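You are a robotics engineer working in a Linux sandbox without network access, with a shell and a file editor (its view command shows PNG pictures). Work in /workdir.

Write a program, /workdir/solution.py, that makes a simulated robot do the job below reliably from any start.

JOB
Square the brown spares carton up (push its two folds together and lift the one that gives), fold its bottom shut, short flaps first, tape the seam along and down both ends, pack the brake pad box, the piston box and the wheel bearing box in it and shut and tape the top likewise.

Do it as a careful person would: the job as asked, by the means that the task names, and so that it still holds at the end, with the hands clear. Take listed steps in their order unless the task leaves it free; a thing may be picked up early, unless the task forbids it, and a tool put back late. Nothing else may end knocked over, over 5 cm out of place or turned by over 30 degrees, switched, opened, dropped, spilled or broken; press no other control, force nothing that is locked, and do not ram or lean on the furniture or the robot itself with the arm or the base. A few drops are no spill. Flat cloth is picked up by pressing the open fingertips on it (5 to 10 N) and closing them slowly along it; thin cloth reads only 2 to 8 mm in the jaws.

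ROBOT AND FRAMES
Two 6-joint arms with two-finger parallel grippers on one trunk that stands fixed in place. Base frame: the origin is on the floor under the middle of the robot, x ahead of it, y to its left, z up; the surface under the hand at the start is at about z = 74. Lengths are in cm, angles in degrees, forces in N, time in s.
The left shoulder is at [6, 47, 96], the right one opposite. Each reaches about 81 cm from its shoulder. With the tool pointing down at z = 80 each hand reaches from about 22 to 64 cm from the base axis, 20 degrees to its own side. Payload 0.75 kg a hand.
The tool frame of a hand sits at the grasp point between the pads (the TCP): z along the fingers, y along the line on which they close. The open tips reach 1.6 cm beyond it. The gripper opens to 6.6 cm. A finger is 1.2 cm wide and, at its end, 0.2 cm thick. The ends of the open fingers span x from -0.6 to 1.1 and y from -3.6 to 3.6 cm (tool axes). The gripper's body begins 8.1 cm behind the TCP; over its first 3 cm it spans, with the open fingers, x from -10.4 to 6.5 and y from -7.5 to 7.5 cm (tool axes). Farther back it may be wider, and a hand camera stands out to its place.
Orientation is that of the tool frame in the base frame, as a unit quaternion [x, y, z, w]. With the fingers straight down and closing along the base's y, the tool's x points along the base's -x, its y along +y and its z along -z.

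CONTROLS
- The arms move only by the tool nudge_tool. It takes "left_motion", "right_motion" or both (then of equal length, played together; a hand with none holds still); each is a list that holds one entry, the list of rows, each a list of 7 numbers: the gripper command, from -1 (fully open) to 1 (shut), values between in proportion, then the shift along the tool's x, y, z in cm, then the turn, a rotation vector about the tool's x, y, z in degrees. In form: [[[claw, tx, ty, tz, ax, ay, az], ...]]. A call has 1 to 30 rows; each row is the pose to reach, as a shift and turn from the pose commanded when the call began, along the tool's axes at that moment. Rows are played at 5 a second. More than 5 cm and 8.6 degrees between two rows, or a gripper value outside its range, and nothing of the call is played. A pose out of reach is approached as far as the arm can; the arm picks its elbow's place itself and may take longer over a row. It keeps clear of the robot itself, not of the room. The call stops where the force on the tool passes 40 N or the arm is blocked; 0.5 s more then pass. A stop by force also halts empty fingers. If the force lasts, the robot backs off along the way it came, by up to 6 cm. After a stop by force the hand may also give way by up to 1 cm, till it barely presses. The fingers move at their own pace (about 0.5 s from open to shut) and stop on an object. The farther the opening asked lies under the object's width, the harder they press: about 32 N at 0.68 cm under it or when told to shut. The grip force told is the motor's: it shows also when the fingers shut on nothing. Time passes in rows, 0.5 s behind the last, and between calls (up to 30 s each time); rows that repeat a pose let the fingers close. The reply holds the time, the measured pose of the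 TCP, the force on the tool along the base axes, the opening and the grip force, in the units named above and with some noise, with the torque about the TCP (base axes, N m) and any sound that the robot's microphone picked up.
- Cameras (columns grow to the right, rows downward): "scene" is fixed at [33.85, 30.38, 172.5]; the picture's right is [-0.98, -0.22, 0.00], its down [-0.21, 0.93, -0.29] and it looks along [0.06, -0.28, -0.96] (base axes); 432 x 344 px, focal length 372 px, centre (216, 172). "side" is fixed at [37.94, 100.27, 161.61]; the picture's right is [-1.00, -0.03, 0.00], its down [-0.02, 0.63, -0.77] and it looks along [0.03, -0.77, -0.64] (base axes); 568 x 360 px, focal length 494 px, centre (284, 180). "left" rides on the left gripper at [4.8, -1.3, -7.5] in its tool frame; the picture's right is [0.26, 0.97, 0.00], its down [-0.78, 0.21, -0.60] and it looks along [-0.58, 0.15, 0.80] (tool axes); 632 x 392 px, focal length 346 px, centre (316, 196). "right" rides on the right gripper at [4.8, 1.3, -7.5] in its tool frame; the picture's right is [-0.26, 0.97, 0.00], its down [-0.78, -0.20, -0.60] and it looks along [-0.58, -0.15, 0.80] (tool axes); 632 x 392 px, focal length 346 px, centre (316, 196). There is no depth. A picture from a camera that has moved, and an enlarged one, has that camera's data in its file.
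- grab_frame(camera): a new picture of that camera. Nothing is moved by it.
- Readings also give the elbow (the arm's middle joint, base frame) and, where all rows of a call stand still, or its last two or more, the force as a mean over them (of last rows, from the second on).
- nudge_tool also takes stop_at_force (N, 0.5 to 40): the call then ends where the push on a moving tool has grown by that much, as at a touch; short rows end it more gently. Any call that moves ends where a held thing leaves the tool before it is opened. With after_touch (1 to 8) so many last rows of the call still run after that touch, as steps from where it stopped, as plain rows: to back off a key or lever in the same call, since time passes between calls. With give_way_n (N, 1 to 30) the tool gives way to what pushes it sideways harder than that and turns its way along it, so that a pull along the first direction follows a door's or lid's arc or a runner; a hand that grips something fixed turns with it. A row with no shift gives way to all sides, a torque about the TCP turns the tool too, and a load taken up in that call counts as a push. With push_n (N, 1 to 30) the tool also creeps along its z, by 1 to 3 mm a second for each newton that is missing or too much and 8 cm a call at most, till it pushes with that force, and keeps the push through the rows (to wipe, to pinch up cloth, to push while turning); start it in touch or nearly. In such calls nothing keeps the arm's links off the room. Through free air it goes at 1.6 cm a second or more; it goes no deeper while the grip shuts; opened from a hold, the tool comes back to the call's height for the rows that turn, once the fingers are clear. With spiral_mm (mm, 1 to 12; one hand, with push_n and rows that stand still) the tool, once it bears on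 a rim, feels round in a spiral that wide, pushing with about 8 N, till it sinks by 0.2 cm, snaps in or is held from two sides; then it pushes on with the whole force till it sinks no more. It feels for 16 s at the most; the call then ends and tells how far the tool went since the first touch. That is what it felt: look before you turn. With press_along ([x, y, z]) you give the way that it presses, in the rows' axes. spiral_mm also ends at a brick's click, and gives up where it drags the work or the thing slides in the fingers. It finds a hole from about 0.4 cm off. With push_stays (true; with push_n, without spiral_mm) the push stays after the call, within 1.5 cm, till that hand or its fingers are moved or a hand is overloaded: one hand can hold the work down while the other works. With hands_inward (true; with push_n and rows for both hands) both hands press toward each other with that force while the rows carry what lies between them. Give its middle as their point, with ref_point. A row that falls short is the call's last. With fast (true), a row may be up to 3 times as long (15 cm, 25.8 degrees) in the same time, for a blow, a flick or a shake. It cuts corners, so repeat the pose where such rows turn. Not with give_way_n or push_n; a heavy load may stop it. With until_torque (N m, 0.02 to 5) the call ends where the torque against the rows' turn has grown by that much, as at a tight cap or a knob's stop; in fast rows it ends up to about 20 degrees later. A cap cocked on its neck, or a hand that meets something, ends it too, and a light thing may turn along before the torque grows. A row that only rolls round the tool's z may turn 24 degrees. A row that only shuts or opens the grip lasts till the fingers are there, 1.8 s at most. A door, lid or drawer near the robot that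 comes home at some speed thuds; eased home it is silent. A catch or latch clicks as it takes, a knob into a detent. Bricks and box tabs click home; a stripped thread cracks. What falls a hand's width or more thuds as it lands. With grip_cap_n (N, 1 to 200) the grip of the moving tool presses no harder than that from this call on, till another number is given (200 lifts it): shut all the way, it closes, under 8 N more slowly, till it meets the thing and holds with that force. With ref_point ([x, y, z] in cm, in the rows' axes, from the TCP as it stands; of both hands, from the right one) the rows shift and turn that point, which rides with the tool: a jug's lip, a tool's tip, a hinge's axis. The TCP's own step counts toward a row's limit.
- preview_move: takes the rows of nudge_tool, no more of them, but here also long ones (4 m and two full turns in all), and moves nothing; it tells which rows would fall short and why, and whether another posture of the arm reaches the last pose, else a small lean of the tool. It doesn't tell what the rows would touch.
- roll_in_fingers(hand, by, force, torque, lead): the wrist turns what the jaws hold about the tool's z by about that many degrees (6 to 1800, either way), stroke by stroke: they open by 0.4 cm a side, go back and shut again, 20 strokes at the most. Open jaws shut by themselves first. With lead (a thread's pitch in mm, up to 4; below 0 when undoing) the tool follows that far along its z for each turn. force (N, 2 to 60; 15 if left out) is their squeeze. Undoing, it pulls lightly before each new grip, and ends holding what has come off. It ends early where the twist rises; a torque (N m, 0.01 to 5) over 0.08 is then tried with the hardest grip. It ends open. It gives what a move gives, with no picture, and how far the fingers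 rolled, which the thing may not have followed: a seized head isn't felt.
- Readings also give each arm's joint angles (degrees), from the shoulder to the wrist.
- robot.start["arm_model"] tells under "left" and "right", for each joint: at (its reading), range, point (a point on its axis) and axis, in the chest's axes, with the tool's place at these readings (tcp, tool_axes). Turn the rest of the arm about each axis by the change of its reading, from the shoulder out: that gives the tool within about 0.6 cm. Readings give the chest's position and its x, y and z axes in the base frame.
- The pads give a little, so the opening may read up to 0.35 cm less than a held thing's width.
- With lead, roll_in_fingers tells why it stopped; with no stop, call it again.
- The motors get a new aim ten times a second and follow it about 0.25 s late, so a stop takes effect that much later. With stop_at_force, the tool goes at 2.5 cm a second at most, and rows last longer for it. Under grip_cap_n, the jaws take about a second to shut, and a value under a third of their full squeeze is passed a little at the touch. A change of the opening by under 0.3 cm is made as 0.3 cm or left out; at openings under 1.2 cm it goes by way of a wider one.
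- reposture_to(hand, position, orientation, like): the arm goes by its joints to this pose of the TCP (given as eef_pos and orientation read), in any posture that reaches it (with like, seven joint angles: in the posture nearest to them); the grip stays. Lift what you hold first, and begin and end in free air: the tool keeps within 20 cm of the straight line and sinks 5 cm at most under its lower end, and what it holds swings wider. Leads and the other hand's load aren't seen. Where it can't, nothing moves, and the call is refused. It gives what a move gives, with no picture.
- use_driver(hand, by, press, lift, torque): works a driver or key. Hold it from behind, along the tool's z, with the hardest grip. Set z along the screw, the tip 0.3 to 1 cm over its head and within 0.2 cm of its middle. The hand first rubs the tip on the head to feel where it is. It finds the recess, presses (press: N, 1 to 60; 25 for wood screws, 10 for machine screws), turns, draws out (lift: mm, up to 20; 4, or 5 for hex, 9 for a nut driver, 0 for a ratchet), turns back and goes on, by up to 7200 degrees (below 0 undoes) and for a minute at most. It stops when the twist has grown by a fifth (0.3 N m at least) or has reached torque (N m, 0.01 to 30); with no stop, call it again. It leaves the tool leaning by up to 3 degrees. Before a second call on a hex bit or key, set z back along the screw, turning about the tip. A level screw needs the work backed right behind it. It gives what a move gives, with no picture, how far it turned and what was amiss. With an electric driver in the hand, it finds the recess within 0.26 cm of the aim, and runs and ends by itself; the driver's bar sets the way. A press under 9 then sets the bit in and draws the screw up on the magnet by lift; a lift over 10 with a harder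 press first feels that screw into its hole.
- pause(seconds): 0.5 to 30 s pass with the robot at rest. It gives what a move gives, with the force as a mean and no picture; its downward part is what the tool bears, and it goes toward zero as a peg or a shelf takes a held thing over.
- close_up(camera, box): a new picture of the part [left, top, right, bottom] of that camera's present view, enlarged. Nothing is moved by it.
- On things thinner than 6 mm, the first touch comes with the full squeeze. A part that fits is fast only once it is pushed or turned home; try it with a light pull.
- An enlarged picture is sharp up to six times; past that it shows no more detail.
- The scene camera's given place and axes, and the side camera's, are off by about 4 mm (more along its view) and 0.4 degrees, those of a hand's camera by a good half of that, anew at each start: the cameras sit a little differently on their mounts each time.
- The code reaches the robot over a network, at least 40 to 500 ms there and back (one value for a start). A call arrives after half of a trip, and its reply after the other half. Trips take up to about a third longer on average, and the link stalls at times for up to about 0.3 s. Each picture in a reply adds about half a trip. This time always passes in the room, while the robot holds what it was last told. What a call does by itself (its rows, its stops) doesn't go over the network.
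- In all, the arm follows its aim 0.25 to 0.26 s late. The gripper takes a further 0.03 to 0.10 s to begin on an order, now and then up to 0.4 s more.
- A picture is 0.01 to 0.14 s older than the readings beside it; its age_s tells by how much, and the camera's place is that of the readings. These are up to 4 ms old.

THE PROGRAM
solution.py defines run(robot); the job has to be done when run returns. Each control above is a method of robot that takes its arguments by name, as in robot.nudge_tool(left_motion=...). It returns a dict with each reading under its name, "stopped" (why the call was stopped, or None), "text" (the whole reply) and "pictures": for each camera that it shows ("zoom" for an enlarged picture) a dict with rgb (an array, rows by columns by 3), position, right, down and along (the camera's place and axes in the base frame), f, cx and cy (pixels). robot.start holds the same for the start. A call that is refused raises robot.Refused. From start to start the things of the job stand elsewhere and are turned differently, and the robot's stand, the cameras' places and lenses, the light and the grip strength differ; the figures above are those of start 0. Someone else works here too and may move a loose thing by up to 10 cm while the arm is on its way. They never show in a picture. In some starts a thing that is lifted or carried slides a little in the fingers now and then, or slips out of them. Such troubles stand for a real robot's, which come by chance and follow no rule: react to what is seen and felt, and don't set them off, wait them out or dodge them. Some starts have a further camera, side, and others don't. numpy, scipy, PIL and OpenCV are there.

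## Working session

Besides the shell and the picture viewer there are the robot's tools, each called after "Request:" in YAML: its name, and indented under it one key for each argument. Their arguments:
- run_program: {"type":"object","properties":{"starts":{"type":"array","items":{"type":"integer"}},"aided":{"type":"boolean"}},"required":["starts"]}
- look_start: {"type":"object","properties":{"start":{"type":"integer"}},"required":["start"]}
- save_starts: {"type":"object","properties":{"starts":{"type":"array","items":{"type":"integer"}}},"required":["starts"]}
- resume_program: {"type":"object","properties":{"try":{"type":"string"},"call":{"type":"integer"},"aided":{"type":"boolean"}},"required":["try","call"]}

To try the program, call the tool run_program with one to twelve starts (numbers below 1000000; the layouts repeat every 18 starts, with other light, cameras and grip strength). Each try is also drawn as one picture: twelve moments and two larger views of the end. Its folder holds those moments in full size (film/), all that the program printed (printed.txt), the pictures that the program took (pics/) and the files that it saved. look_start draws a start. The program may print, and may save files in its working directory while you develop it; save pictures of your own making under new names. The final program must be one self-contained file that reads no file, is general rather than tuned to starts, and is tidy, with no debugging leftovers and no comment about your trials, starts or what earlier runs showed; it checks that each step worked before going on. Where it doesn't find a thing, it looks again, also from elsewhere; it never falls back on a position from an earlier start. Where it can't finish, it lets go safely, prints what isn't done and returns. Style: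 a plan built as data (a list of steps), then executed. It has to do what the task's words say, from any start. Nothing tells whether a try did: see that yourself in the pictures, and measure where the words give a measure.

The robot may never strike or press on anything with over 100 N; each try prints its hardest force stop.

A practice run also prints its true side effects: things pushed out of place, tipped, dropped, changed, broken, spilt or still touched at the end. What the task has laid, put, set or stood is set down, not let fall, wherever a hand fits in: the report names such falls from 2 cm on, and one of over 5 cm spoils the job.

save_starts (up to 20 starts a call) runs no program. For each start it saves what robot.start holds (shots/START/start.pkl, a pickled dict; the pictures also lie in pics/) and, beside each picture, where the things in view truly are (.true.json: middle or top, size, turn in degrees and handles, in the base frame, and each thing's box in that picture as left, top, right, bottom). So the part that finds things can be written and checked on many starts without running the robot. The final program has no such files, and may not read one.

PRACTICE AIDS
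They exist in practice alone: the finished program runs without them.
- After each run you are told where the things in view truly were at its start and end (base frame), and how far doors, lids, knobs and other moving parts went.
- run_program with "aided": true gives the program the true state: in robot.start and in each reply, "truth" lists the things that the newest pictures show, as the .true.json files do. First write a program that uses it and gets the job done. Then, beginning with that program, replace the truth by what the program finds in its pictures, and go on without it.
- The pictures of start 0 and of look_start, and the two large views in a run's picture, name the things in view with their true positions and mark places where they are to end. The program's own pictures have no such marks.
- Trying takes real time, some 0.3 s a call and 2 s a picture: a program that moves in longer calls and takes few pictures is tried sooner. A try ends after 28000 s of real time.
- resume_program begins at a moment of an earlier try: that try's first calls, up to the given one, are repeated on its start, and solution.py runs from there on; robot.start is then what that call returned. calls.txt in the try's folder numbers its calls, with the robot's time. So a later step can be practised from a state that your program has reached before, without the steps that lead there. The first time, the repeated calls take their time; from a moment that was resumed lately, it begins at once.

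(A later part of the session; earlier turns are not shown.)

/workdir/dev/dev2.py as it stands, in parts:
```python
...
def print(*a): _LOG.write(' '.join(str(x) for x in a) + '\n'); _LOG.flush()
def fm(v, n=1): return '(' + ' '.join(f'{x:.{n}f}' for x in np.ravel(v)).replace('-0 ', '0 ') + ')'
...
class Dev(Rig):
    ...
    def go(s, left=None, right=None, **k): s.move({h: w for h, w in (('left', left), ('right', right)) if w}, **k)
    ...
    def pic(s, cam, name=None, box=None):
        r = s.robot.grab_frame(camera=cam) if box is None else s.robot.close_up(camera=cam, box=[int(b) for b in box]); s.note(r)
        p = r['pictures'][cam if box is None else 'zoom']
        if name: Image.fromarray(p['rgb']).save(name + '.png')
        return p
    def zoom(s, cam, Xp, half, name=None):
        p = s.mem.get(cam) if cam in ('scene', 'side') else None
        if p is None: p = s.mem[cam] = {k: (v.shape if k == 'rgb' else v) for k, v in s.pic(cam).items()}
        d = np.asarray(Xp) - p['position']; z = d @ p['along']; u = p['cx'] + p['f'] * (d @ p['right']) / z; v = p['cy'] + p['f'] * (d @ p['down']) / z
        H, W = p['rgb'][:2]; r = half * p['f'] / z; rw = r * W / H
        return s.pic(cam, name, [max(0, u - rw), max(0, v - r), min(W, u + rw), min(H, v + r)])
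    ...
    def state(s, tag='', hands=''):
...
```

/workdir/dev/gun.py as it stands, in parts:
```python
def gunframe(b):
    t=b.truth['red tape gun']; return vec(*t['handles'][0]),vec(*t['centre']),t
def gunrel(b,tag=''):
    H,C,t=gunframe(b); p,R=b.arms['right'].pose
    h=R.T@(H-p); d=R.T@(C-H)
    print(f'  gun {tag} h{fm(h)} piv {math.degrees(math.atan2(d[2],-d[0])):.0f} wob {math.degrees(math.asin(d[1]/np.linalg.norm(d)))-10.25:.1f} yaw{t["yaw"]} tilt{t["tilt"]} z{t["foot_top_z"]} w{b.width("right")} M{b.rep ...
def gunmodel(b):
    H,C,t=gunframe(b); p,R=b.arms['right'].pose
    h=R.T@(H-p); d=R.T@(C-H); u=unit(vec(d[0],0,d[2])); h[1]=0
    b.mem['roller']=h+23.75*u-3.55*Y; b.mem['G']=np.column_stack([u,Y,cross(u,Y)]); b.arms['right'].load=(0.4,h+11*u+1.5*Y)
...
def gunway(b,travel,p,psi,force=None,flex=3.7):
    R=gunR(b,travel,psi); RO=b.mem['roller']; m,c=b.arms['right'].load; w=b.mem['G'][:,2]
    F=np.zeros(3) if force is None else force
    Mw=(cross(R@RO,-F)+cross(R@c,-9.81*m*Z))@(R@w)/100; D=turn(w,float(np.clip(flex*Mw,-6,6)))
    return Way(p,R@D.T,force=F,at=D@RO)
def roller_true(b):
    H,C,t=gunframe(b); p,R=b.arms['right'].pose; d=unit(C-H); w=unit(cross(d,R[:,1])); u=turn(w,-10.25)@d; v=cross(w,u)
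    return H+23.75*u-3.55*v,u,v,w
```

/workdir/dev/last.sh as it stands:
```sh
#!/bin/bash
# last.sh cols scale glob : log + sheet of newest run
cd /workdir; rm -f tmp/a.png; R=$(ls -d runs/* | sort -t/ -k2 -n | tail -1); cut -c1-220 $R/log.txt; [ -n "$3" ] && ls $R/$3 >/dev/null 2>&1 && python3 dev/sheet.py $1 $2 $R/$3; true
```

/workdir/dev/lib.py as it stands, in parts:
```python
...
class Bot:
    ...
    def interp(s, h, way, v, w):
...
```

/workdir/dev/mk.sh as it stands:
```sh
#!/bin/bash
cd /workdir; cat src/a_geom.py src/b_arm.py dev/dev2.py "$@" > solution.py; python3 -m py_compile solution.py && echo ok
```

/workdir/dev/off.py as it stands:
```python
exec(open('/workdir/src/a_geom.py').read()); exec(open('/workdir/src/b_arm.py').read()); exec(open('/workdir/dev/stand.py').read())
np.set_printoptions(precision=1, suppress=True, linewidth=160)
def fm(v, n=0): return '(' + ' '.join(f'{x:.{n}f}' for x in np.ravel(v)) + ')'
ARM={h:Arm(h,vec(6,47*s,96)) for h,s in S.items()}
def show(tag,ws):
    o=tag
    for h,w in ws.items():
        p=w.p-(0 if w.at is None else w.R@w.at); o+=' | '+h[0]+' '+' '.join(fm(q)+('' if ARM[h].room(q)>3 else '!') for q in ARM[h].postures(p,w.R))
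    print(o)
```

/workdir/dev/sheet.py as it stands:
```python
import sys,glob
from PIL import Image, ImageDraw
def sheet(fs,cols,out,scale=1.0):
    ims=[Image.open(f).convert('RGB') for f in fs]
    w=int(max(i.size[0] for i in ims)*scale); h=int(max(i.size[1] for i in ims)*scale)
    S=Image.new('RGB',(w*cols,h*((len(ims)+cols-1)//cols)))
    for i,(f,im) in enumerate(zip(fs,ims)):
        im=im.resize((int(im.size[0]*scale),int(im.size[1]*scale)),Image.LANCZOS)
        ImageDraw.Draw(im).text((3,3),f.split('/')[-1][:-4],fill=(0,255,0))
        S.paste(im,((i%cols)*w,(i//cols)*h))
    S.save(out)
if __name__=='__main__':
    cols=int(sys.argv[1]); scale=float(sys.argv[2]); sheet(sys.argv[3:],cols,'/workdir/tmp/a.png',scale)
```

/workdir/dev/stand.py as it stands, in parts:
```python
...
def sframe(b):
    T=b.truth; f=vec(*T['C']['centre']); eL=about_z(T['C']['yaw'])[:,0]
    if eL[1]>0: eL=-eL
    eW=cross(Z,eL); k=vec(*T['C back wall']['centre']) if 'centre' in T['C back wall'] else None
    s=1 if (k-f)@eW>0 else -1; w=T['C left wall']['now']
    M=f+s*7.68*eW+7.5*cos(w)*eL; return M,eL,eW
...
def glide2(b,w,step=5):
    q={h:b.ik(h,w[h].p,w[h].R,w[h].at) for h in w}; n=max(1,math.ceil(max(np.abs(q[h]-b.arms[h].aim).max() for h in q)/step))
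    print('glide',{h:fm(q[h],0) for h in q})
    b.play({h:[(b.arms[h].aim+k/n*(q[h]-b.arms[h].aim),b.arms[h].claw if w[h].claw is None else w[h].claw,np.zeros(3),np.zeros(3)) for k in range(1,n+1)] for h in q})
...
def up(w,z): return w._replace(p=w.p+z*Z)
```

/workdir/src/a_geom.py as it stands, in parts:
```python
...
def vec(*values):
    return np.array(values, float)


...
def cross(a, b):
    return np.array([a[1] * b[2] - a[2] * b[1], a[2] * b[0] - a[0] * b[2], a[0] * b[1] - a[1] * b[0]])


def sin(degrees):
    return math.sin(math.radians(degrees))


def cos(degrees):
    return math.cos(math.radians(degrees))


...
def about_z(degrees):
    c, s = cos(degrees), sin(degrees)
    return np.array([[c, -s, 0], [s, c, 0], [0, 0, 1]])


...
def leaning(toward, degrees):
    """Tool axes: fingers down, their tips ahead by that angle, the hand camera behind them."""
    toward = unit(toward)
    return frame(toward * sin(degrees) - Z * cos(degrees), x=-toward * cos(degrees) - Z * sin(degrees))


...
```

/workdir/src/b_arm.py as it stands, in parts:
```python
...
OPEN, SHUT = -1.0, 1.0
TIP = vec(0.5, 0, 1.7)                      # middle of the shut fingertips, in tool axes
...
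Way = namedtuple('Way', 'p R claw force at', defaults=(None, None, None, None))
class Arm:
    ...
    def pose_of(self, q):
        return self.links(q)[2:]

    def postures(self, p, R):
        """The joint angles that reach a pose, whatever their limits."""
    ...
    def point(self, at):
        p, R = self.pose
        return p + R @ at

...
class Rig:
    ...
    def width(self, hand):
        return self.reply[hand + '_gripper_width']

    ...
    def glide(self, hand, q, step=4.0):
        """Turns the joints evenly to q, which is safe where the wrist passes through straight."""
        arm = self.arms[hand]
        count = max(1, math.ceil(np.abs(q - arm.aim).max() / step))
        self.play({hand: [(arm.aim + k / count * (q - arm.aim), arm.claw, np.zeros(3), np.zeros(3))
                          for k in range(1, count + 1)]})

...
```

```bash
cd /workdir && dev/last.sh 3 0.8 'a*.png'
```

```text
resumed 157.8 157.8
[39.26 -3.45 86.6 ] [-0.07 -1.    0.  ] [ 1.   -0.07  0.  ]
glide {'left': '(18 29 111 98 84 -50)', 'right': '(10 21 127 -82 -85 122)'}
[174.8] a0 C(32.2 -11.9 86.6) y-98 t90 W(89.9) b(84 84 30 28) t(0 0 1 0) |l(42.5 3.8 96.5) e(0.1 0.1 -0.0) F(4 -3 -3) |r(37.7 -29.8 96.6) e(0.0 -0.0 0.0) F(4 0 -3)
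[ 39.8  -12.98  86.6 ] [-0.14 -0.99  0.  ]
glide {'left': '(73 34 51 -37 55 49)', 'right': '(18 8 95 -134 -63 99)'}
[186.0] a1 C(31.8 -12.5 86.6) y-98 t90 W(89.9) b(84 84 30 30) t(0 0 1 0) |l(35.0 -15.4 97.4) e(-0.1 -0.0 0.1) F(-4 8 0) |r(44.5 -21.0 96.2) e(0.3 -0.3 0.1) F(7 1 1)
[189.6] a2 C(31.7 -12.4 86.6) y-98 t90 W(90.0) b(90 90 37 90) t(0 0 1 -1) |l(35.5 -15.5 96.9) e(-0.0 -0.1 -0.0) F(-3 6 0) |r(41.7 -20.5 91.7) e(0.2 -0.2 -0.2) F(2 0 8)
[193.0] a3 C(31.7 -12.4 86.6) y-98 t90 W(90.0) b(90 90 90 90) t(0 0 2 -1) |l(38.0 -15.7 91.7) e(0.1 0.0 -0.2) F(0 2 11) |r(41.7 -20.4 91.7) e(0.2 -0.1 -0.2) F(1 -1 8)
[196.5] a4 C(31.6 -12.4 86.6) y-98 t90 W(90.0) b(90 90 90 90) t(0 0 2 -1) |l(40.0 -12.9 91.6) e(0.1 0.0 -0.3) F(-1 1 17) |r(41.4 -20.1 102.8) e(-0.0 0.2 -0.1) F(0 0 -3)
  gun grip h(0.3 0.2 -0.1) piv 52 wob 0.4 yaw0.0 tilt0 z[74.0, 79.8] w2.18 M[0.05, 0.08, 0.07]
  gun up h(0.3 -0.1 0.6) piv 98 wob 0.5 yaw0.0 tilt65 z[82.1, 112.3] w2.18 M[-0.12, 0.11, -0.03]
[-29.   -19.83 114.54  19.03  56.25 -35.53]
```

View /workdir/tmp/a.png

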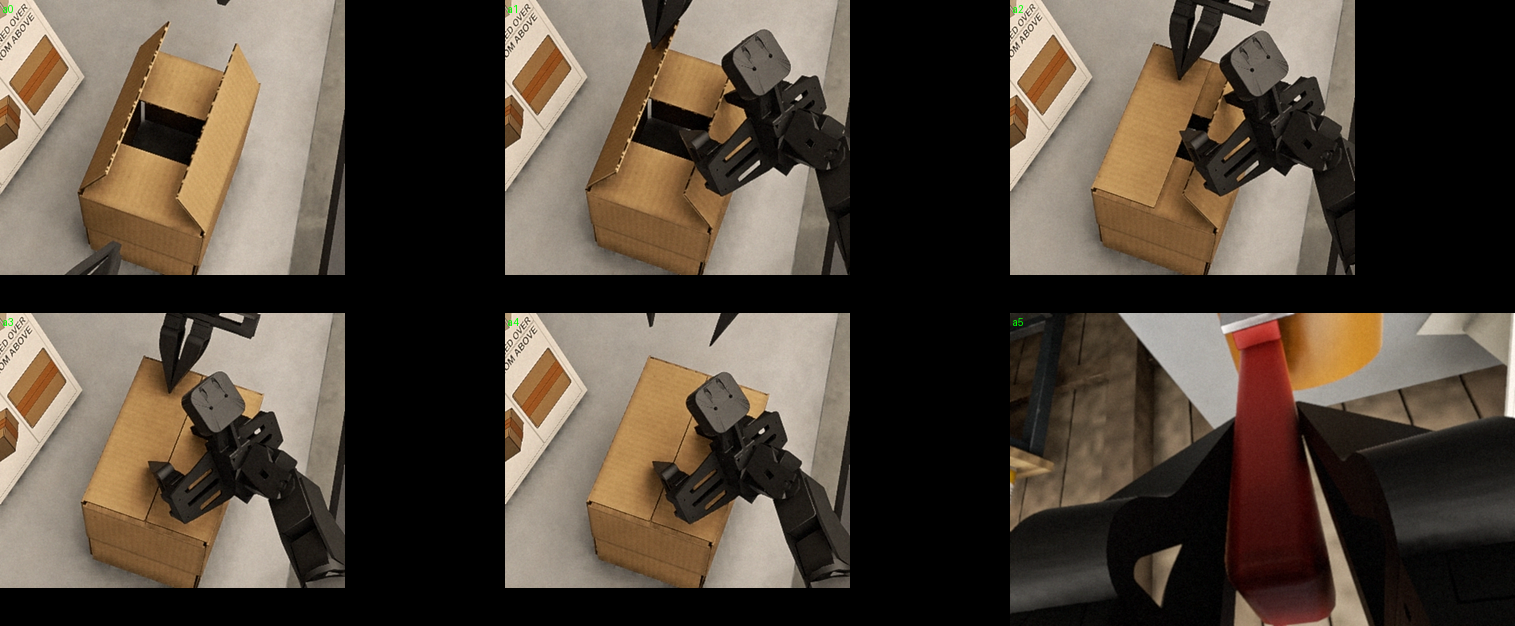

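```bash
cd /workdir && tail -4 runs/065_start0/calls.txt; cat >> dev/gun.py <<'EOF'
class Tape:
    def __init__(s,b):
        s.b=b; b.zoom('scene',(40,-10,88),25); s.M,s.eL,s.eW=sframe(b); b.ignore.add('red tape gun')
    def P(s,L,z,W=0): return s.M+L*s.eL+(5.25+z)*Z+W*s.eW
    def G(s,p,f,force=None): return gunway(s.b,s.eL,p,f,force)
    def look(s,tag,L=-11,half=7,cam='side'):
        b=s.b; b.zoom(cam,s.P(L,-1),half,tag); b.state(tag,'lr'); r,u,v,w=roller_true(b); d=r-s.P(0,0)
        print('   roller L,W,z',fm((d@s.eL,d@s.eW,d[2]),2),'phi %.1f'%math.degrees(math.atan2(-u@s.eL,-u[2])),'side %.1f'%math.degrees(math.asin(u@s.eW)),'M',b.reply['right_moment'],b.width('right'))
EOF
cat > dev/e40.py <<'EOF'
FROM='065_start0'
def main(b):
    T=Tape(b); P,G,look,eL=T.P,T.G,T.look,T.eL
    b.zoom('side',(42,-58,95),20); gunmodel(b)
    b.go(right=[G(vec(46,-45,86),20),G(vec(51,-25,92),35),G(vec(53,-10,95),42),G(vec(52,2,96),45),G(P(-15,3),40),G(P(-13.5,0),30),G(P(-12.8,-4),20)])
    look('a0')
    for f in (1.5,3,4,5,6.5):
        b.go(right=[G(P(-11.85,-4),20,f*eL)],speed=0.4,hold=3); look(f'a1_{f}')
    b.go(right=[G(P(-11.85,-2),22,5*eL)],speed=0.4); look('a2')
    b.go(right=[G(P(-11.85,-0.5),22,4*eL)],speed=0.4); look('a3')
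EOF
dev/mk.sh dev/gun.py dev/stand.py dev/e40.py
```

```text
118 234.4 s nudge_tool
119 236.3 s nudge_tool
120 236.8 s close_up
121 237.3 s grab_frame
ok
```

Request:
resume_program:
  try: "065_start0"
  call: 119
  aided: true

```text
start 0: the program ran to its end; ended at 270 s after 19 calls; force stops 0; side effects: spares carton back bottom is still touched; spares carton front bottom is still touched; spares gun is still touched; picture: runs/066_start0/film.png
truly, at the start (base frame, cm): brown spares carton middle [44.7, -6.8, 74.2], turned -95.0 degrees; brake pad box middle [35.7, 30.8, 75.5], turned -66.0 degrees; brown spares carton inside top [40.2, -6.5, 81.8], turned -95.0 degrees; piston box middle [56.8, 17.9, 76.6], turned -100.0 degrees; wheel bearing box middle [49.8, 30.1, 75.4], turned -20.0 degrees; brown spares carton left bottom flap middle [36.5, -3.1, 74.8], turned to 0.0 degrees (shut 90.0, open 0.0); brown spares carton front bottom flap middle [35.8, -6.1, 74.2], turned to 0.0 degrees (shut 90.0, open 0.0); brown spares carton left wall middle [44.9, -3.8, 74.8], turned to 2.0 degrees (shut 90.0, open 0.0); brown spares carton back bottom flap middle [34.5, -21.0, 75.1], turned to 0.0 degrees (shut 90.0, open 0.0); brown spares carton back wall middle [43.3, -21.8, 75.1], turned to 178.0 degrees (shut 90.0, open 0.0); brown spares carton left top flap middle [53.4, -4.6, 74.8], turned to 0.0 degrees (shut 90.0, open 0.0); brown spares carton front top flap middle [53.5, -7.6, 74.2], turned to 0.0 degrees (shut 90.0, open 0.0); brown spares carton back top flap middle [52.2, -22.6, 75.1], turned to 0.0 degrees (shut 90.0, open 0.0); leaflet middle [71.5, -12.5, 87.3], turned -109.0 degrees
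truly, at the end (base frame, cm): brown spares carton middle [31.8, -12.5, 86.6], turned -98.0 degrees; brake pad box middle [35.7, 30.8, 75.5], turned -66.0 degrees; brown spares carton inside top [39.4, -13.5, 91.1], turned -98.0 degrees; piston box middle [56.8, 17.9, 76.6], turned -100.0 degrees; wheel bearing box middle [49.8, 30.1, 75.4], turned -20.0 degrees; brown spares carton front bottom flap middle [35.6, -13.0, 91.7], turned to 90.3 degrees (shut 90.0, open 0.0); brown spares carton back bottom flap middle [43.3, -14.0, 91.7], turned to 90.3 degrees (shut 90.0, open 0.0); brown spares carton left bottom flap middle [40.4, -6.7, 91.3], turned to 90.0 degrees (shut 90.0, open 0.0); brown spares carton right bottom flap middle [38.5, -20.3, 91.3], turned to 90.0 degrees (shut 90.0, open 0.0); brown spares carton back wall middle [47.1, -14.6, 86.6], turned to 90.0 degrees (shut 90.0, open 0.0); brown spares carton left wall middle [40.9, -2.9, 86.6], turned to 90.0 degrees (shut 90.0, open 0.0); red tape gun middle [41.9, -2.7, 106.5], turned 78.0 degrees; brown spares carton right wall middle [38.0, -24.1, 86.6], turned to 90.0 degrees (shut 90.0, open 0.0); brown spares carton front top flap middle [31.9, -12.5, 77.8], turned to 0.1 degrees (shut 90.0, open 0.0); brown spares carton back top flap middle [47.0, -14.6, 77.8], turned to 0.6 degrees (shut 90.0, open 0.0); brown spares carton left top flap middle [40.9, -2.9, 78.2], turned to 0.0 degrees (shut 90.0, open 0.0)
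truly, parts that move: brown spares carton left bottom flap turns from 90 (shut) to 0 (open) degrees: 0 at the start, 0 to 90 on the way, 90 at the end; brown spares carton front bottom flap turns from 90 (shut) to 0 (open) degrees: 0 at the start, 0 to 90.3 on the way, 90.3 at the end; brown spares carton left wall turns from 90 (shut) to 0 (open) degrees: 2 at the start, 2 to 90 on the way, 90 at the end; brown spares carton back bottom flap turns from 90 (shut) to 0 (open) degrees: 0 at the start, 0 to 90.3 on the way, 90.3 at the end; brown spares carton back wall turns from 90 (shut) to 0 (open) degrees: 178 at the start, 90 to 178 on the way, 90 at the end; brown spares carton left top flap turns from 90 (shut) to 0 (open) degrees: 0 at the start, 0 to 0 on the way, 0 at the end; brown spares carton front top flap turns from 90 (shut) to 0 (open) degrees: 0 at the start, 0 to 1.8 on the way, 0.1 at the end; brown spares carton back top flap turns from 90 (shut) to 0 (open) degrees: 0 at the start, -1.3 to 0.6 on the way, 0.6 at the end
```

```bash
cd /workdir && dev/last.sh 4 0.7 'a*.png'
```

```text
resumed 236.3 236.3
[248.4] a0 C(31.6 -12.4 86.6) y-98 t90 W(90.0) b(90 90 90 90) t(0 0 2 -1) |l(39.7 -13.1 91.7) e(-0.1 -0.1 -0.2) F(0 -1 18) |r(41.2 -0.7 88.3) e(0.2 0.1 0.5) F(-5 -6 -8)
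   roller L,W,z (-13.21 0.82 -3.67) phi 21.2 side 0.7 M [-0.08, -0.05, 0.01] 2.18
[251.8] a1_1.5 C(31.6 -12.4 86.6) y-98 t90 W(90.0) b(90 90 90 90) t(0 0 2 -1) |l(38.8 -13.6 91.6) e(-1.0 -0.6 -0.3) F(-2 -3 17) |r(40.7 -1.3 88.3) e(-0.1 0.5 0.4) F(8 12 1)
   roller L,W,z (-12.23 0.48 -3.74) phi 20.4 side 0.7 M [0.33, -0.11, -0.13] 2.18
[254.8] a1_3 C(31.6 -12.4 86.6) y-98 t90 W(90.0) b(90 90 90 90) t(0 0 2 -1) |l(38.8 -13.6 91.6) e(-1.0 -0.6 -0.3) F(-2 -2 17) |r(40.9 -1.5 88.3) e(0.1 0.2 0.4) F(-4 -3 -9)
   roller L,W,z (-12.07 0.84 -3.73) phi 20.5 side 1.3 M [0.76, -0.16, 0.02] 2.18
[257.4] a1_4 C(31.8 -12.5 86.6) y-98 t90 W(90.0) b(90 90 90 90) t(0 0 0 0) |l(39.0 -13.5 91.6) e(-0.8 -0.5 -0.3) F(-2 0 17) |r(41.1 -1.7 88.3) e(0.3 0.0 0.4) F(-4 -2 -8)
   roller L,W,z (-12.04 1.19 -3.79) phi 20.9 side 1.9 M [0.77, -0.11, -0.04] 2.18
[260.0] a1_5 C(31.8 -12.5 86.6) y-98 t90 W(90.0) b(90 90 90 90) t(0 0 0 0) |l(39.1 -13.4 91.6) e(-0.8 -0.5 -0.3) F(-1 0 17) |r(41.1 -1.9 88.2) e(0.3 -0.2 0.4) F(-5 -2 -7)
   roller L,W,z (-12.07 1.25 -3.75) phi 21.4 side 1.8 M [0.84, -0.06, -0.03] 2.22
[262.8] a1_6.5 C(31.8 -12.5 86.6) y-98 t90 W(90.0) b(90 90 90 90) t(0 0 0 1) |l(39.3 -13.3 91.6) e(-0.6 -0.4 -0.3) F(-2 0 18) |r(41.3 -2.3 88.2) e(0.4 -0.6 0.3) F(-5 -2 -8)
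   roller L,W,z (-11.97 1.13 -3.86) phi 21.3 side 1.0 M [1.18, -0.07, -0.06] 2.26
[266.4] a2 C(31.8 -12.5 86.6) y-98 t90 W(90.0) b(90 90 90 90) t(0 0 0 1) |l(39.8 -13.1 91.6) e(-0.1 -0.1 -0.3) F(0 1 17) |r(41.4 -2.9 89.5) e(0.6 -1.2 -0.4) F(4 6 -3)
   roller L,W,z (-12.03 1.66 -2.40) phi 23.9 side 1.6 M [0.19, -0.07, 0.02] 2.26
[269.2] a3 C(31.8 -12.5 86.6) y-98 t90 W(90.0) b(90 90 90 90) t(0 0 0 1) |l(39.8 -13.0 91.6) e(-0.0 -0.1 -0.3) F(-1 1 17) |r(41.3 -2.7 91.3) e(0.4 -0.9 -0.0) F(-6 -5 -10)
   roller L,W,z (-12.08 1.51 -0.58) phi 24.0 side 1.5 M [0.17, -0.15, 0.03] 2.22
```

View /workdir/tmp/a.png

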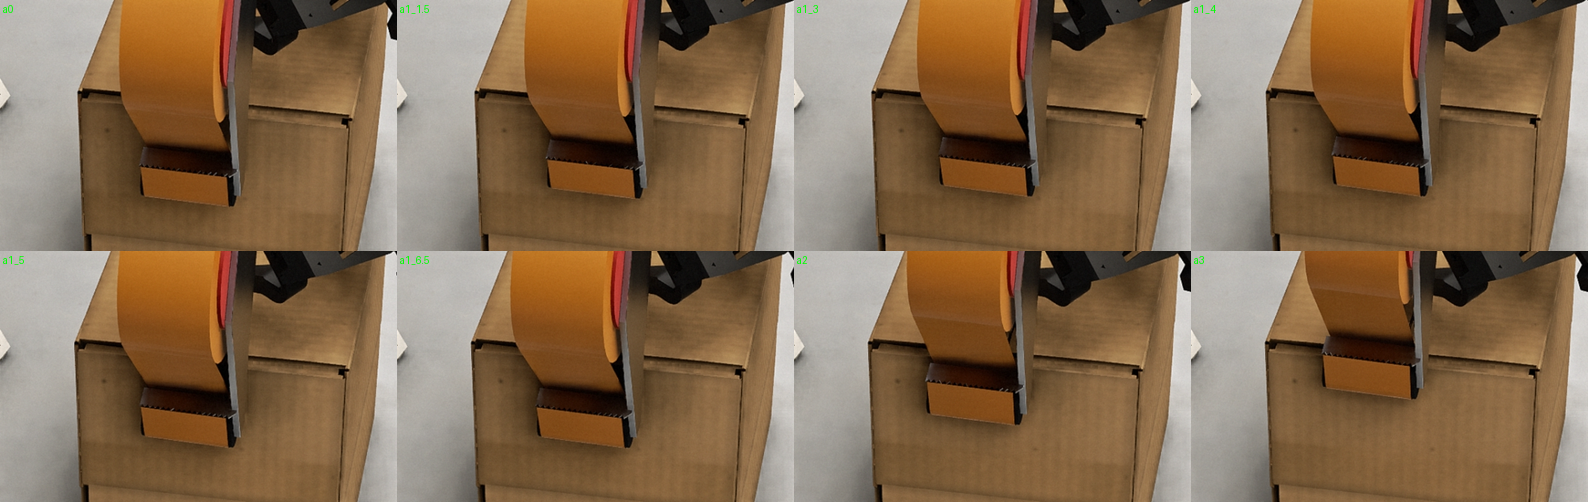

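```bash
cd /workdir
grep -n "" runs/065_start0/calls.txt | sed -n 88,104p; cat > tmp/t1.py <<'EOF'
exec(open('dev/off.py').read())
def dist(h,w):
    a=ARM[h]; p=w.p-(0 if w.at is None else w.R@w.at); return np.linalg.norm(p-20*w.R[:,2]-a.shoulder)
for x,y,g in ((39.8,-13,8),(40,-10,15),(45,-13,15),(45,-13,20)):
  M=vec(x,y,86.6); eL=about_z(-g)@-Y; eW=cross(Z,eL); print(x,y,g)
  for L0 in (0,2):
    for th,lean in ((30,45),(60,55),(90,63)):
        R=leaning(eL*sin(22)+eW*cos(22),lean)@about_z(180); sg=np.sign(R[:,1]@eL)
        p=M-7.68*eW+5.05*Z+(L0+3.1)*eL+6.5*(eW*sin(th)+Z*cos(th)); w=Way(p,R,at=vec(0.2,sg*3.4,1.7))
        show(f'  L0 {L0} th {th} d {dist("left",w):.1f}',{'left':w})
EOF
python3 tmp/t1.py
```

```text
88:88 157.8 s nudge_tool
89:89 158.2 s close_up
90:90 164.1 s nudge_tool
91:91 165.8 s nudge_tool
92:92 167.3 s nudge_tool
93:93 168.8 s nudge_tool
94:94 171.9 s nudge_tool
95:95 174.8 s nudge_tool
96:96 175.1 s close_up
97:97 177.0 s nudge_tool
98:98 183.5 s nudge_tool
99:99 186.0 s nudge_tool
100:100 186.4 s close_up
101:101 189.6 s nudge_tool
102:102 190.0 s close_up
103:103 193.0 s nudge_tool
104:104 193.3 s close_up
39.8 -13 8
  L0 0 th 30 d 57.0 | l (72 42 51 -35 55 -126) (72 42 51 145 -55 54)
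  L0 0 th 60 d 55.0 | l (71 42 61 -52 43 -110) (71 42 61 128 -43 70)
  L0 0 th 90 d 53.3 | l (71 45 68 -75 37 -87) (71 45 68 105 -37 93)
  L0 2 th 30 d 58.7 | l (72 48 40 -33 60 -129) (72 48 40 147 -60 51)
  L0 2 th 60 d 56.7 | l (72 47 52 -50 46 -114) (72 47 52 130 -46 66)
  L0 2 th 90 d 55.1 | l (72 49 60 -71 39 -92) (72 49 60 109 -39 88)
40 -10 15
  L0 0 th 30 d 53.0 | l (68 32 69 -33 43 -132) (68 32 69 147 -43 48)
  L0 0 th 60 d 51.0 | l (68 34 77 -55 31 -110) (68 34 77 125 -31 70)
  L0 0 th 90 d 49.2 | l (68 37 83 -88 27 -77) (68 37 83 92 -27 103)
  L0 2 th 30 d 54.5 | l (70 36 63 -32 46 -132) (70 36 63 148 -46 48)
  L0 2 th 60 d 52.5 | l (69 37 71 -53 33 -113) (69 37 71 127 -33 67)
  L0 2 th 90 d 50.8 | l (69 40 77 -83 28 -82) (69 40 77 97 -28 98)
45 -13 15
  L0 0 th 30 d 57.5 | l (65 44 48 -26 50 -142) (65 44 48 154 -50 38)
  L0 0 th 60 d 55.7 | l (64 44 58 -42 34 -127) (64 44 58 138 -34 53)
  L0 0 th 90 d 54.0 | l (64 46 65 -72 25 -97) (64 46 65 108 -25 83)
  L0 2 th 30 d 59.0 | l (66 49 38 -25 54 -144) (66 49 38 155 -54 36)
  L0 2 th 60 d 57.2 | l (65 48 50 -40 37 -129) (65 48 50 140 -37 51)
  L0 2 th 90 d 55.5 | l (65 50 59 -67 27 -102) (65 50 59 113 -27 78)
45 -13 20
  L0 0 th 30 d 56.8 | l (63 42 52 -21 45 -150) (63 42 52 159 -45 30)
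  L0 0 th 60 d 55.0 | l (62 42 61 -37 28 -135) (62 42 61 143 -28 45)
  L0 0 th 90 d 53.3 | l (62 45 68 -73 19 -98) (62 45 68 107 -19 82)
  L0 2 th 30 d 58.1 | l (65 46 44 -21 49 -149) (65 46 44 159 -49 31)
  L0 2 th 60 d 56.4 | l (64 46 54 -36 32 -136) (64 46 54 144 -32 44)
  L0 2 th 90 d 54.7 | l (64 48 62 -67 21 -104) (64 48 62 113 -21 76)
```

```bash
cd /workdir && cat >> dev/stand.py <<'EOF'
def flapat(M,eL,eW,side,L,r,th,off=0):
    i=-side*eW; n=-i*cos(th)+Z*sin(th); a=i*sin(th)+Z*cos(th)
    return M-7.68*i+5.05*Z+L*eL+r*a+(0.25+off)*n,n
def holdR(eL,eW,lean=63,beta=22): return leaning(eL*sin(beta)+eW*cos(beta),lean)@about_z(180)
def pickgun(b):
    b.go(right=[Way(vec(35,-40,100),leaning(Y,30))]); a=b.arms['right']
    ik=lambda p,R: [q for q in a.postures(p,R) if abs(q[3])<100][0]
    b.glide('right',ik(vec(32,-55,99),leaning(X,30)),5); b.pic('right')
    H,C,t=gunframe(b); g=H+vec(0.3,0,0.2); R=leaning(X,52); b.ignore.add('red tape gun')
    b.glide('right',ik(g+5*Z,R))
    b.go(right=[Way(g,R,-0.5)],speed=1.5); b.go(right=[Way(g,R,SHUT)],hold=4); b.mem['grasp']=g
    for k,(dz,l) in enumerate([(8,45),(16,36),(23,34),(30,34)]):
        b.glide('right',ik(g+dz*Z+dz/6*X,leaning(X,l)),3)
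    b.zoom('side',g+vec(8,0,15),20); gunrel(b,'up'); gunmodel(b)
EOF
cat > dev/e41.py <<'EOF'
FROM='065_start0'
def main(b):
    b.zoom('scene',(40,-6,88),25); M,eL,eW=sframe(b); L0=1
    def look(tag): b.zoom('scene',M+7*Z,16,tag); b.state(tag,'lr')
    sg=np.sign(holdR(eL,eW)[:,1]@eL); atL=vec(0.1,sg*3.4,1.7); RR=leaning(-eL,45)
    def lw(th,f=0,off=0): p,n=flapat(M,eL,eW,-1,L0+3.1,np.interp(th,[30,90],[6.8,6.4]),th,off); return Way(p,holdR(eL,eW,np.interp(th,[30,90],[45,60])),OPEN,force=-f*n,at=atL)
    def rw(th,f=0,off=0): p,n=flapat(M,eL,eW,1,8,5,th,off); return Way(p,RR,SHUT,force=-f*n,at=vec(0.8,0,1.7))
    b.go(left=[Way(b.arms['left'].point(TIP)+8*Z,None,at=TIP)],right=[Way(b.arms['right'].point(TIP)+5*Z,None,at=TIP)])
    glide2(b,{'left':up(lw(30,0,3),4),'right':up(rw(28,0,2),5)})
    b.go(left=[lw(30,0,1),lw(33,0.5)],right=[rw(28,0,1.5),rw(30,0.5)],speed=1.5); look('b1')
    b.go(left=[lw(38,1)]*5,right=[rw(t,f) for t,f in ((40,1.5),(52,2.5),(65,3.5),(78,4),(90,5))],speed=0.8)
    b.go(left=[lw(t,f) for t,f in ((50,2),(63,3),(77,4),(90,5))],right=[rw(90,5)],speed=0.8); look('b2')
    w=lw(90); at=vec(0.1,0,1.7); P=w.p+w.R@(at-atL)
    b.go(left=[Way(P,w.R,force=-11*Z,at=at)],right=[rw(90,0),rw(90,0,3),up(rw(90,0,3),8)._replace(claw=OPEN)],speed=1.5); look('b3')
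    pickgun(b)
    T=Tape(b); P,G,look,eL=T.P,T.G,T.look,T.eL
    b.go(right=[G(vec(46,-45,86),20),G(vec(51,-25,92),35),G(vec(53,-10,95),42),G(vec(52,2,96),45),G(P(-15,3),40),G(P(-13.5,0),30),G(P(-12.8,-4),20)])
    look('c0')
    for f in (1.5,3,4.5,6,7.5):
        b.go(right=[G(P(-11.85,-4,-0.4),20,f*eL)],speed=0.4,hold=3); look(f'c1_{f}')
    b.go(right=[G(P(-11.85,-2,-0.4),22,6*eL)],speed=0.4); look('c2')
    b.go(right=[G(P(-11.85,-0.7,-0.4),22,5*eL)],speed=0.4); look('c3')
EOF
dev/mk.sh dev/gun.py dev/stand.py dev/e41.py
```

```text
ok
```

Request:
resume_program:
  try: "065_start0"
  call: 95
  aided: true

```text
start 0: the program ran to its end; ended at 274 s after 42 calls; force stops 0; side effects: spares carton left bottom is still touched; spares gun is still touched; spares carton is still touched; spares carton right bottom is still touched; spares carton front bottom is still touched; picture: runs/067_start0/film.png
truly, at the start (base frame, cm): brown spares carton middle [44.7, -6.8, 74.2], turned -95.0 degrees; brake pad box middle [35.7, 30.8, 75.5], turned -66.0 degrees; brown spares carton inside top [40.2, -6.5, 81.8], turned -95.0 degrees; piston box middle [56.8, 17.9, 76.6], turned -100.0 degrees; wheel bearing box middle [49.8, 30.1, 75.4], turned -20.0 degrees; brown spares carton left bottom flap middle [36.5, -3.1, 74.8], turned to 0.0 degrees (shut 90.0, open 0.0); brown spares carton front bottom flap middle [35.8, -6.1, 74.2], turned to 0.0 degrees (shut 90.0, open 0.0); brown spares carton left wall middle [44.9, -3.8, 74.8], turned to 2.0 degrees (shut 90.0, open 0.0); brown spares carton back bottom flap middle [34.5, -21.0, 75.1], turned to 0.0 degrees (shut 90.0, open 0.0); brown spares carton back wall middle [43.3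, -21.8, 75.1], turned to 178.0 degrees (shut 90.0, open 0.0); brown spares carton left top flap middle [53.4, -4.6, 74.8], turned to 0.0 degrees (shut 90.0, open 0.0); brown spares carton front top flap middle [53.5, -7.6, 74.2], turned to 0.0 degrees (shut 90.0, open 0.0); brown spares carton back top flap middle [52.2, -22.6, 75.1], turned to 0.0 degrees (shut 90.0, open 0.0); leaflet middle [71.5, -12.5, 87.3], turned -109.0 degrees
truly, at the end (base frame, cm): brown spares carton middle [26.6, -7.6, 86.6], turned -117.0 degrees; brake pad box middle [35.7, 30.8, 75.5], turned -66.0 degrees; piston box middle [56.8, 17.9, 76.6], turned -100.0 degrees; wheel bearing box middle [49.8, 30.1, 75.4], turned -20.0 degrees; brown spares carton back bottom flap middle [39.1, -14.2, 95.3], turned to 19.0 degrees (shut 90.0, open 0.0); brown spares carton back wall middle [40.2, -14.7, 86.6], turned to 90.5 degrees (shut 90.0, open 0.0); brown spares carton left bottom flap middle [36.6, -5.0, 90.8], turned to 98.3 degrees (shut 90.0, open 0.0); brown spares carton front bottom flap middle [30.0, -9.4, 91.7], turned to 90.7 degrees (shut 90.0, open 0.0); brown spares carton right bottom flap middle [30.3, -17.3, 91.0], turned to 94.5 degrees (shut 90.0, open 0.0); brown spares carton left wall middle [38.3, -1.7, 86.6], turned to 89.5 degrees (shut 90.0, open 0.0); red tape gun middle [38.9, -1.4, 106.0], turned 61.0 degrees; brown spares carton right wall middle [28.6, -20.7, 86.6], turned to 89.5 degrees (shut 90.0, open 0.0); brown spares carton back top flap middle [40.3, -14.8, 77.8], turned to -0.5 degrees (shut 90.0, open 0.0); brown spares carton left top flap middle [38.3, -1.7, 78.2], turned to 0.0 degrees (shut 90.0, open 0.0); brown spares carton front top flap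 middle [26.8, -7.7, 77.8], turned to 3.2 degrees (shut 90.0, open 0.0); leaflet middle [71.5, -12.5, 87.3], turned -109.0 degrees
truly, parts that move: brown spares carton left bottom flap turns from 90 (shut) to 0 (open) degrees: 0 at the start, 0 to 98.3 on the way, 98.3 at the end; brown spares carton front bottom flap turns from 90 (shut) to 0 (open) degrees: 0 at the start, 0 to 90.7 on the way, 90.7 at the end; brown spares carton left wall turns from 90 (shut) to 0 (open) degrees: 2 at the start, 2 to 89.9 on the way, 89.5 at the end; brown spares carton back bottom flap turns from 90 (shut) to 0 (open) degrees: 0 at the start, 0 to 27.8 on the way, 19 at the end; brown spares carton back wall turns from 90 (shut) to 0 (open) degrees: 178 at the start, 90.1 to 178 on the way, 90.5 at the end; brown spares carton left top flap turns from 90 (shut) to 0 (open) degrees: 0 at the start, 0 to 0 on the way, 0 at the end; brown spares carton front top flap turns from 90 (shut) to 0 (open) degrees: 0 at the start, 0 to 3.2 on the way, 3.2 at the end; brown spares carton back top flap turns from 90 (shut) to 0 (open) degrees: 0 at the start, -1.3 to 2.2 on the way, -0.5 at the end
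```

```bash
cd /workdir && dev/last.sh 4 0.7 '[bc]?*.png'
```

```text
resumed 174.8 174.8
glide {'left': '(75 41 41 -33 66 -130)', 'right': '(17 7 96 -134 -63 98)'}
[190.5] b1 C(28.9 -14.6 86.6) y-84 t90 W(89.9) b(84 84 27 27) t(0 0 0 0) |l(35.6 -16.4 98.0) e(0.5 0.0 0.5) F(0 0 2) |r(44.2 -21.6 96.1) e(0.1 0.1 -0.0) F(7 1 0)
[197.4] b2 C(27.1 -7.9 86.6) y-116 t90 W(89.7) b(89 88 71 9) t(0 0 1 2) |l(38.9 -16.7 93.2) e(0.9 0.2 1.3) F(2 -1 21) |r(41.2 -21.4 91.1) e(-0.2 -0.1 -0.8) F(1 0 1)
[200.9] b3 C(27.0 -7.9 86.6) y-116 t90 W(89.5) b(89 88 71 9) t(0 0 1 1) |l(40.4 -13.7 93.2) e(0.8 0.2 1.3) F(2 -4 32) |r(41.3 -21.1 102.9) e(-0.0 0.2 0.0) F(1 1 -3)
  gun up h(0.3 -0.1 0.5) piv 98 wob 0.0 yaw0.0 tilt64 z[82.2, 112.4] w2.18 M[-0.15, 0.09, -0.05]
[252.2] c0 C(26.7 -7.6 86.6) y-117 t90 W(89.5) b(98 94 91 19) t(0 0 3 0) |l(39.9 -13.5 90.6) e(0.2 0.4 -1.3) F(2 0 15) |r(39.4 0.2 88.0) e(0.1 -0.0 0.1) F(-5 -7 -9)
   roller L,W,z (-13.03 1.01 -3.92) phi 20.7 side 1.1 M [-0.12, 0.12, 0.02] 2.18
[255.6] c1_1.5 C(26.7 -7.6 86.6) y-117 t90 W(89.5) b(98 94 91 19) t(0 0 3 0) |l(39.9 -13.5 90.6) e(0.2 0.4 -1.3) F(1 0 15) |r(38.8 -0.4 88.2) e(0.3 -0.0 0.4) F(7 9 -1)
   roller L,W,z (-12.22 0.62 -3.79) phi 21.0 side 1.0 M [0.35, -0.26, -0.03] 2.18
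[258.4] c1_3 C(26.7 -7.6 86.6) y-117 t90 W(89.5) b(98 94 91 19) t(0 0 3 0) |l(39.9 -13.5 90.6) e(0.2 0.4 -1.3) F(1 0 15) |r(38.8 -0.2 88.4) e(0.2 0.2 0.5) F(-2 -4 -7)
   roller L,W,z (-12.14 0.52 -3.62) phi 20.7 side 1.1 M [0.69, -0.22, -0.02] 2.18
[261.2] c1_4.5 C(26.7 -7.6 86.6) y-117 t90 W(89.5) b(98 94 91 19) t(0 0 3 0) |l(39.9 -13.5 90.6) e(0.2 0.4 -1.3) F(1 0 15) |r(38.7 -0.3 88.4) e(0.2 0.1 0.5) F(-3 -3 -6)
   roller L,W,z (-12.18 0.51 -3.69) phi 21.0 side 1.0 M [0.8, -0.26, -0.03] 2.18
[264.0] c1_6 C(26.7 -7.6 86.6) y-117 t90 W(89.5) b(98 94 91 19) t(0 0 3 0) |l(39.9 -13.5 90.6) e(0.2 0.4 -1.3) F(1 -1 15) |r(38.6 -0.6 88.2) e(0.0 -0.2 0.4) F(-3 -4 -7)
   roller L,W,z (-12.01 0.67 -3.79) phi 20.9 side 1.5 M [0.83, -0.29, -0.06] 2.22
[266.8] c1_7.5 C(26.7 -7.6 86.6) y-117 t90 W(89.5) b(98 94 91 19) t(0 0 3 0) |l(39.9 -13.5 90.6) e(0.2 0.4 -1.3) F(1 -1 15) |r(38.6 -0.5 88.2) e(0.0 -0.1 0.3) F(-2 -1 -6)
   roller L,W,z (-12.04 0.47 -3.89) phi 21.0 side 1.0 M [1.27, -0.54, -0.11] 2.26
[270.4] c2 C(26.6 -7.6 86.6) y-117 t90 W(89.5) b(98 94 91 19) t(0 0 3 0) |l(39.8 -13.6 90.6) e(0.1 0.4 -1.3) F(0 0 14) |r(38.3 -1.2 89.5) e(-0.3 -0.8 -0.3) F(6 11 1)
   roller L,W,z (-12.02 0.59 -2.37) phi 23.3 side 0.9 M [0.05, 0.09, -0.03] 2.26
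[273.0] c3 C(26.6 -7.6 86.6) y-117 t90 W(89.5) b(98 94 91 19) t(0 0 3 0) |l(39.8 -13.6 90.6) e(0.1 0.4 -1.3) F(1 -1 16) |r(38.3 -1.2 90.8) e(-0.2 -0.8 -0.3) F(-2 -3 -8)
   roller L,W,z (-12.02 0.59 -1.17) phi 23.3 side 0.9 M [0.15, -0.01, -0.01] 2.22
```

View /workdir/tmp/a.png

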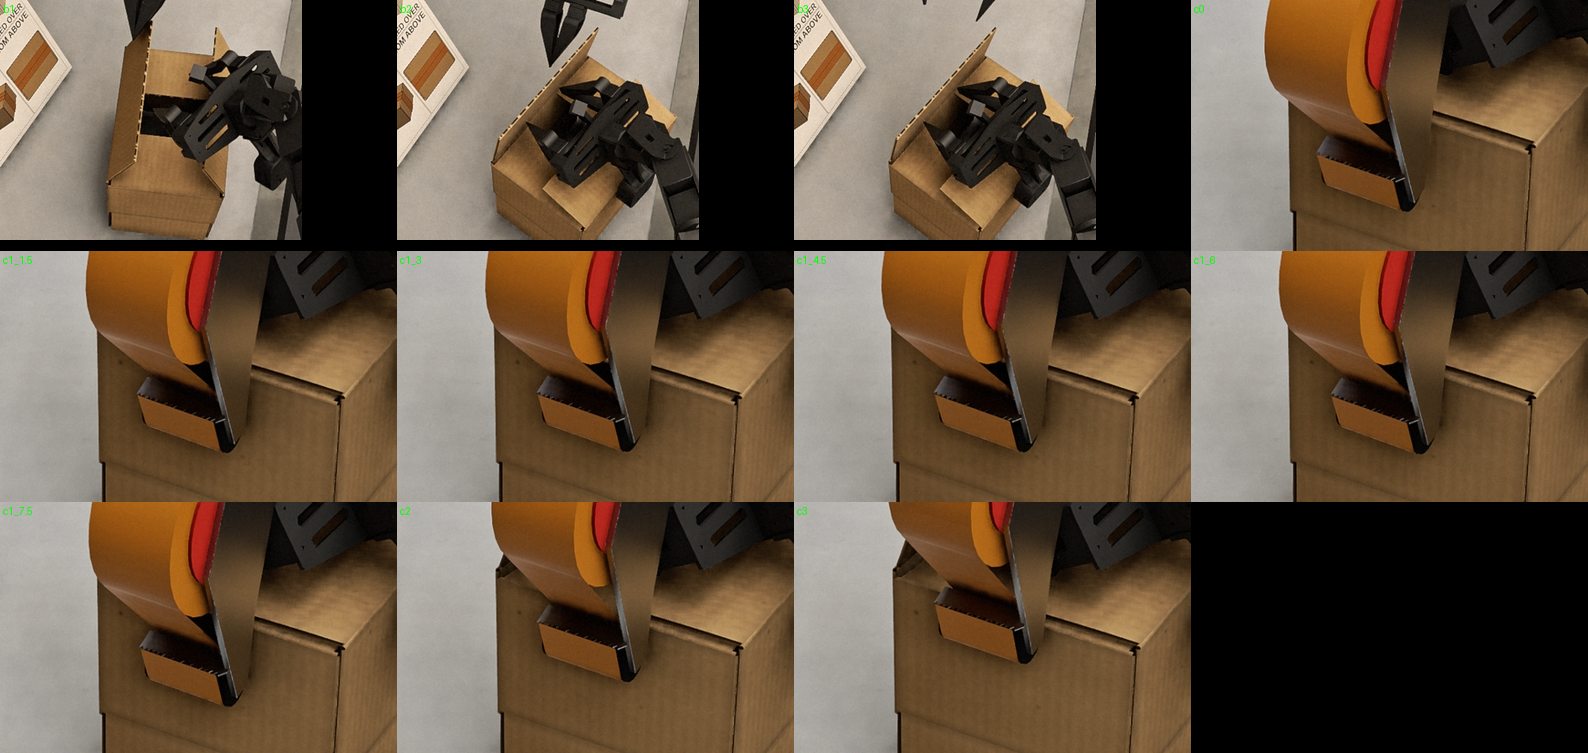

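```bash
cd /workdir
cat > dev/e42.py <<'EOF'
FROM='065_start0'
def main(b):
    T=Tape(b); P,G,look,eL,eW=T.P,T.G,T.look,T.eL,T.eW
    b.zoom('side',(42,-58,95),20); gunmodel(b)
    l=b.arms['left']; p,R=l.pose_of(l.aim); sg=np.sign(R[:,1]@eL); atL=vec(0.8,sg*3.4,1.7); at=vec(0.8,0,1.7)
    R2=leaning(eL*sin(17)+eW*cos(17),55); tip=p+R@atL
    b.go(left=[Way(tip+R2@(at-atL),R2,force=-7*Z,at=at),Way(tip+R2@(at-atL),R2,force=-13*Z,at=at)],spin=2)
    T=Tape(b); P,G,look,eL,eW=T.P,T.G,T.look,T.eL,T.eW; b.state('','l')
    b.go(right=[G(vec(46,-45,86),20),G(vec(51,-25,92),35),G(vec(53,-10,95),42),G(vec(52,2,96),45),G(P(-15,3),40),G(P(-13.5,0),30),G(P(-12.8,-3.5,-0.6),18)])
    look('c0')
    for f in (1.5,3,4.5,6,8,10):
        b.go(right=[G(P(-11.85,-3.5,-0.6),18,f*eL)],speed=0.4,hold=3); look(f'c1_{f:04}')
    b.go(right=[G(P(-11.85,-2,-0.6),20,7*eL)],speed=0.4); look('c2')
    b.go(right=[G(P(-11.85,-0.7,-0.6),20,6*eL)],speed=0.4); look('c3')
EOF
dev/mk.sh dev/gun.py dev/stand.py dev/e42.py
```

```text
ok
```

Request:
resume_program:
  try: "065_start0"
  call: 119
  aided: true

```text
start 0: the program ran to its end; ended at 272 s after 21 calls; force stops 0; side effects: spares carton back bottom is still touched; spares carton front bottom is still touched; spares gun is still touched; picture: runs/068_start0/film.png
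truly, at the start (base frame, cm): brown spares carton middle [44.7, -6.8, 74.2], turned -95.0 degrees; brake pad box middle [35.7, 30.8, 75.5], turned -66.0 degrees; brown spares carton inside top [40.2, -6.5, 81.8], turned -95.0 degrees; piston box middle [56.8, 17.9, 76.6], turned -100.0 degrees; wheel bearing box middle [49.8, 30.1, 75.4], turned -20.0 degrees; brown spares carton left bottom flap middle [36.5, -3.1, 74.8], turned to 0.0 degrees (shut 90.0, open 0.0); brown spares carton front bottom flap middle [35.8, -6.1, 74.2], turned to 0.0 degrees (shut 90.0, open 0.0); brown spares carton left wall middle [44.9, -3.8, 74.8], turned to 2.0 degrees (shut 90.0, open 0.0); brown spares carton back bottom flap middle [34.5, -21.0, 75.1], turned to 0.0 degrees (shut 90.0, open 0.0); brown spares carton back wall middle [43.3, -21.8, 75.1], turned to 178.0 degrees (shut 90.0, open 0.0); brown spares carton left top flap middle [53.4, -4.6, 74.8], turned to 0.0 degrees (shut 90.0, open 0.0); brown spares carton front top flap middle [53.5, -7.6, 74.2], turned to 0.0 degrees (shut 90.0, open 0.0); brown spares carton back top flap middle [52.2, -22.6, 75.1], turned to 0.0 degrees (shut 90.0, open 0.0); leaflet middle [71.5, -12.5, 87.3], turned -109.0 degrees
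truly, at the end (base frame, cm): brown spares carton middle [31.6, -13.1, 86.6], turned -98.0 degrees; brake pad box middle [35.7, 30.8, 75.5], turned -66.0 degrees; brown spares carton inside top [39.2, -14.2, 91.1], turned -98.0 degrees; piston box middle [56.8, 17.9, 76.6], turned -100.0 degrees; wheel bearing box middle [49.8, 30.1, 75.4], turned -20.0 degrees; brown spares carton front bottom flap middle [35.4, -13.6, 91.7], turned to 90.3 degrees (shut 90.0, open 0.0); brown spares carton left bottom flap middle [40.3, -7.4, 91.3], turned to 90.0 degrees (shut 90.0, open 0.0); brown spares carton back bottom flap middle [43.1, -14.8, 91.7], turned to 90.3 degrees (shut 90.0, open 0.0); brown spares carton right bottom flap middle [38.2, -21.0, 91.3], turned to 90.0 degrees (shut 90.0, open 0.0); brown spares carton left wall middle [40.8, -3.6, 86.6], turned to 90.0 degrees (shut 90.0, open 0.0); brown spares carton back wall middle [46.9, -15.3, 86.6], turned to 90.0 degrees (shut 90.0, open 0.0); red tape gun middle [41.4, -2.6, 104.8], turned 82.0 degrees; brown spares carton right wall middle [37.7, -24.8, 86.6], turned to 90.0 degrees (shut 90.0, open 0.0); brown spares carton front top flap middle [31.7, -13.1, 77.8], turned to 0.9 degrees (shut 90.0, open 0.0); brown spares carton left top flap middle [40.8, -3.6, 78.2], turned to 0.0 degrees (shut 90.0, open 0.0); brown spares carton back top flap middle [46.9, -15.3, 77.8], turned to -0.3 degrees (shut 90.0, open 0.0)
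truly, parts that move: brown spares carton left bottom flap turns from 90 (shut) to 0 (open) degrees: 0 at the start, 0 to 90 on the way, 90 at the end; brown spares carton front bottom flap turns from 90 (shut) to 0 (open) degrees: 0 at the start, 0 to 90.3 on the way, 90.3 at the end; brown spares carton left wall turns from 90 (shut) to 0 (open) degrees: 2 at the start, 2 to 90 on the way, 90 at the end; brown spares carton back bottom flap turns from 90 (shut) to 0 (open) degrees: 0 at the start, 0 to 90.3 on the way, 90.3 at the end; brown spares carton back wall turns from 90 (shut) to 0 (open) degrees: 178 at the start, 90 to 178 on the way, 90 at the end; brown spares carton left top flap turns from 90 (shut) to 0 (open) degrees: 0 at the start, 0 to 0 on the way, 0 at the end; brown spares carton front top flap turns from 90 (shut) to 0 (open) degrees: 0 at the start, 0 to 1.7 on the way, 0.9 at the end; brown spares carton back top flap turns from 90 (shut) to 0 (open) degrees: 0 at the start, -1 to 0 on the way, -0.3 at the end
```

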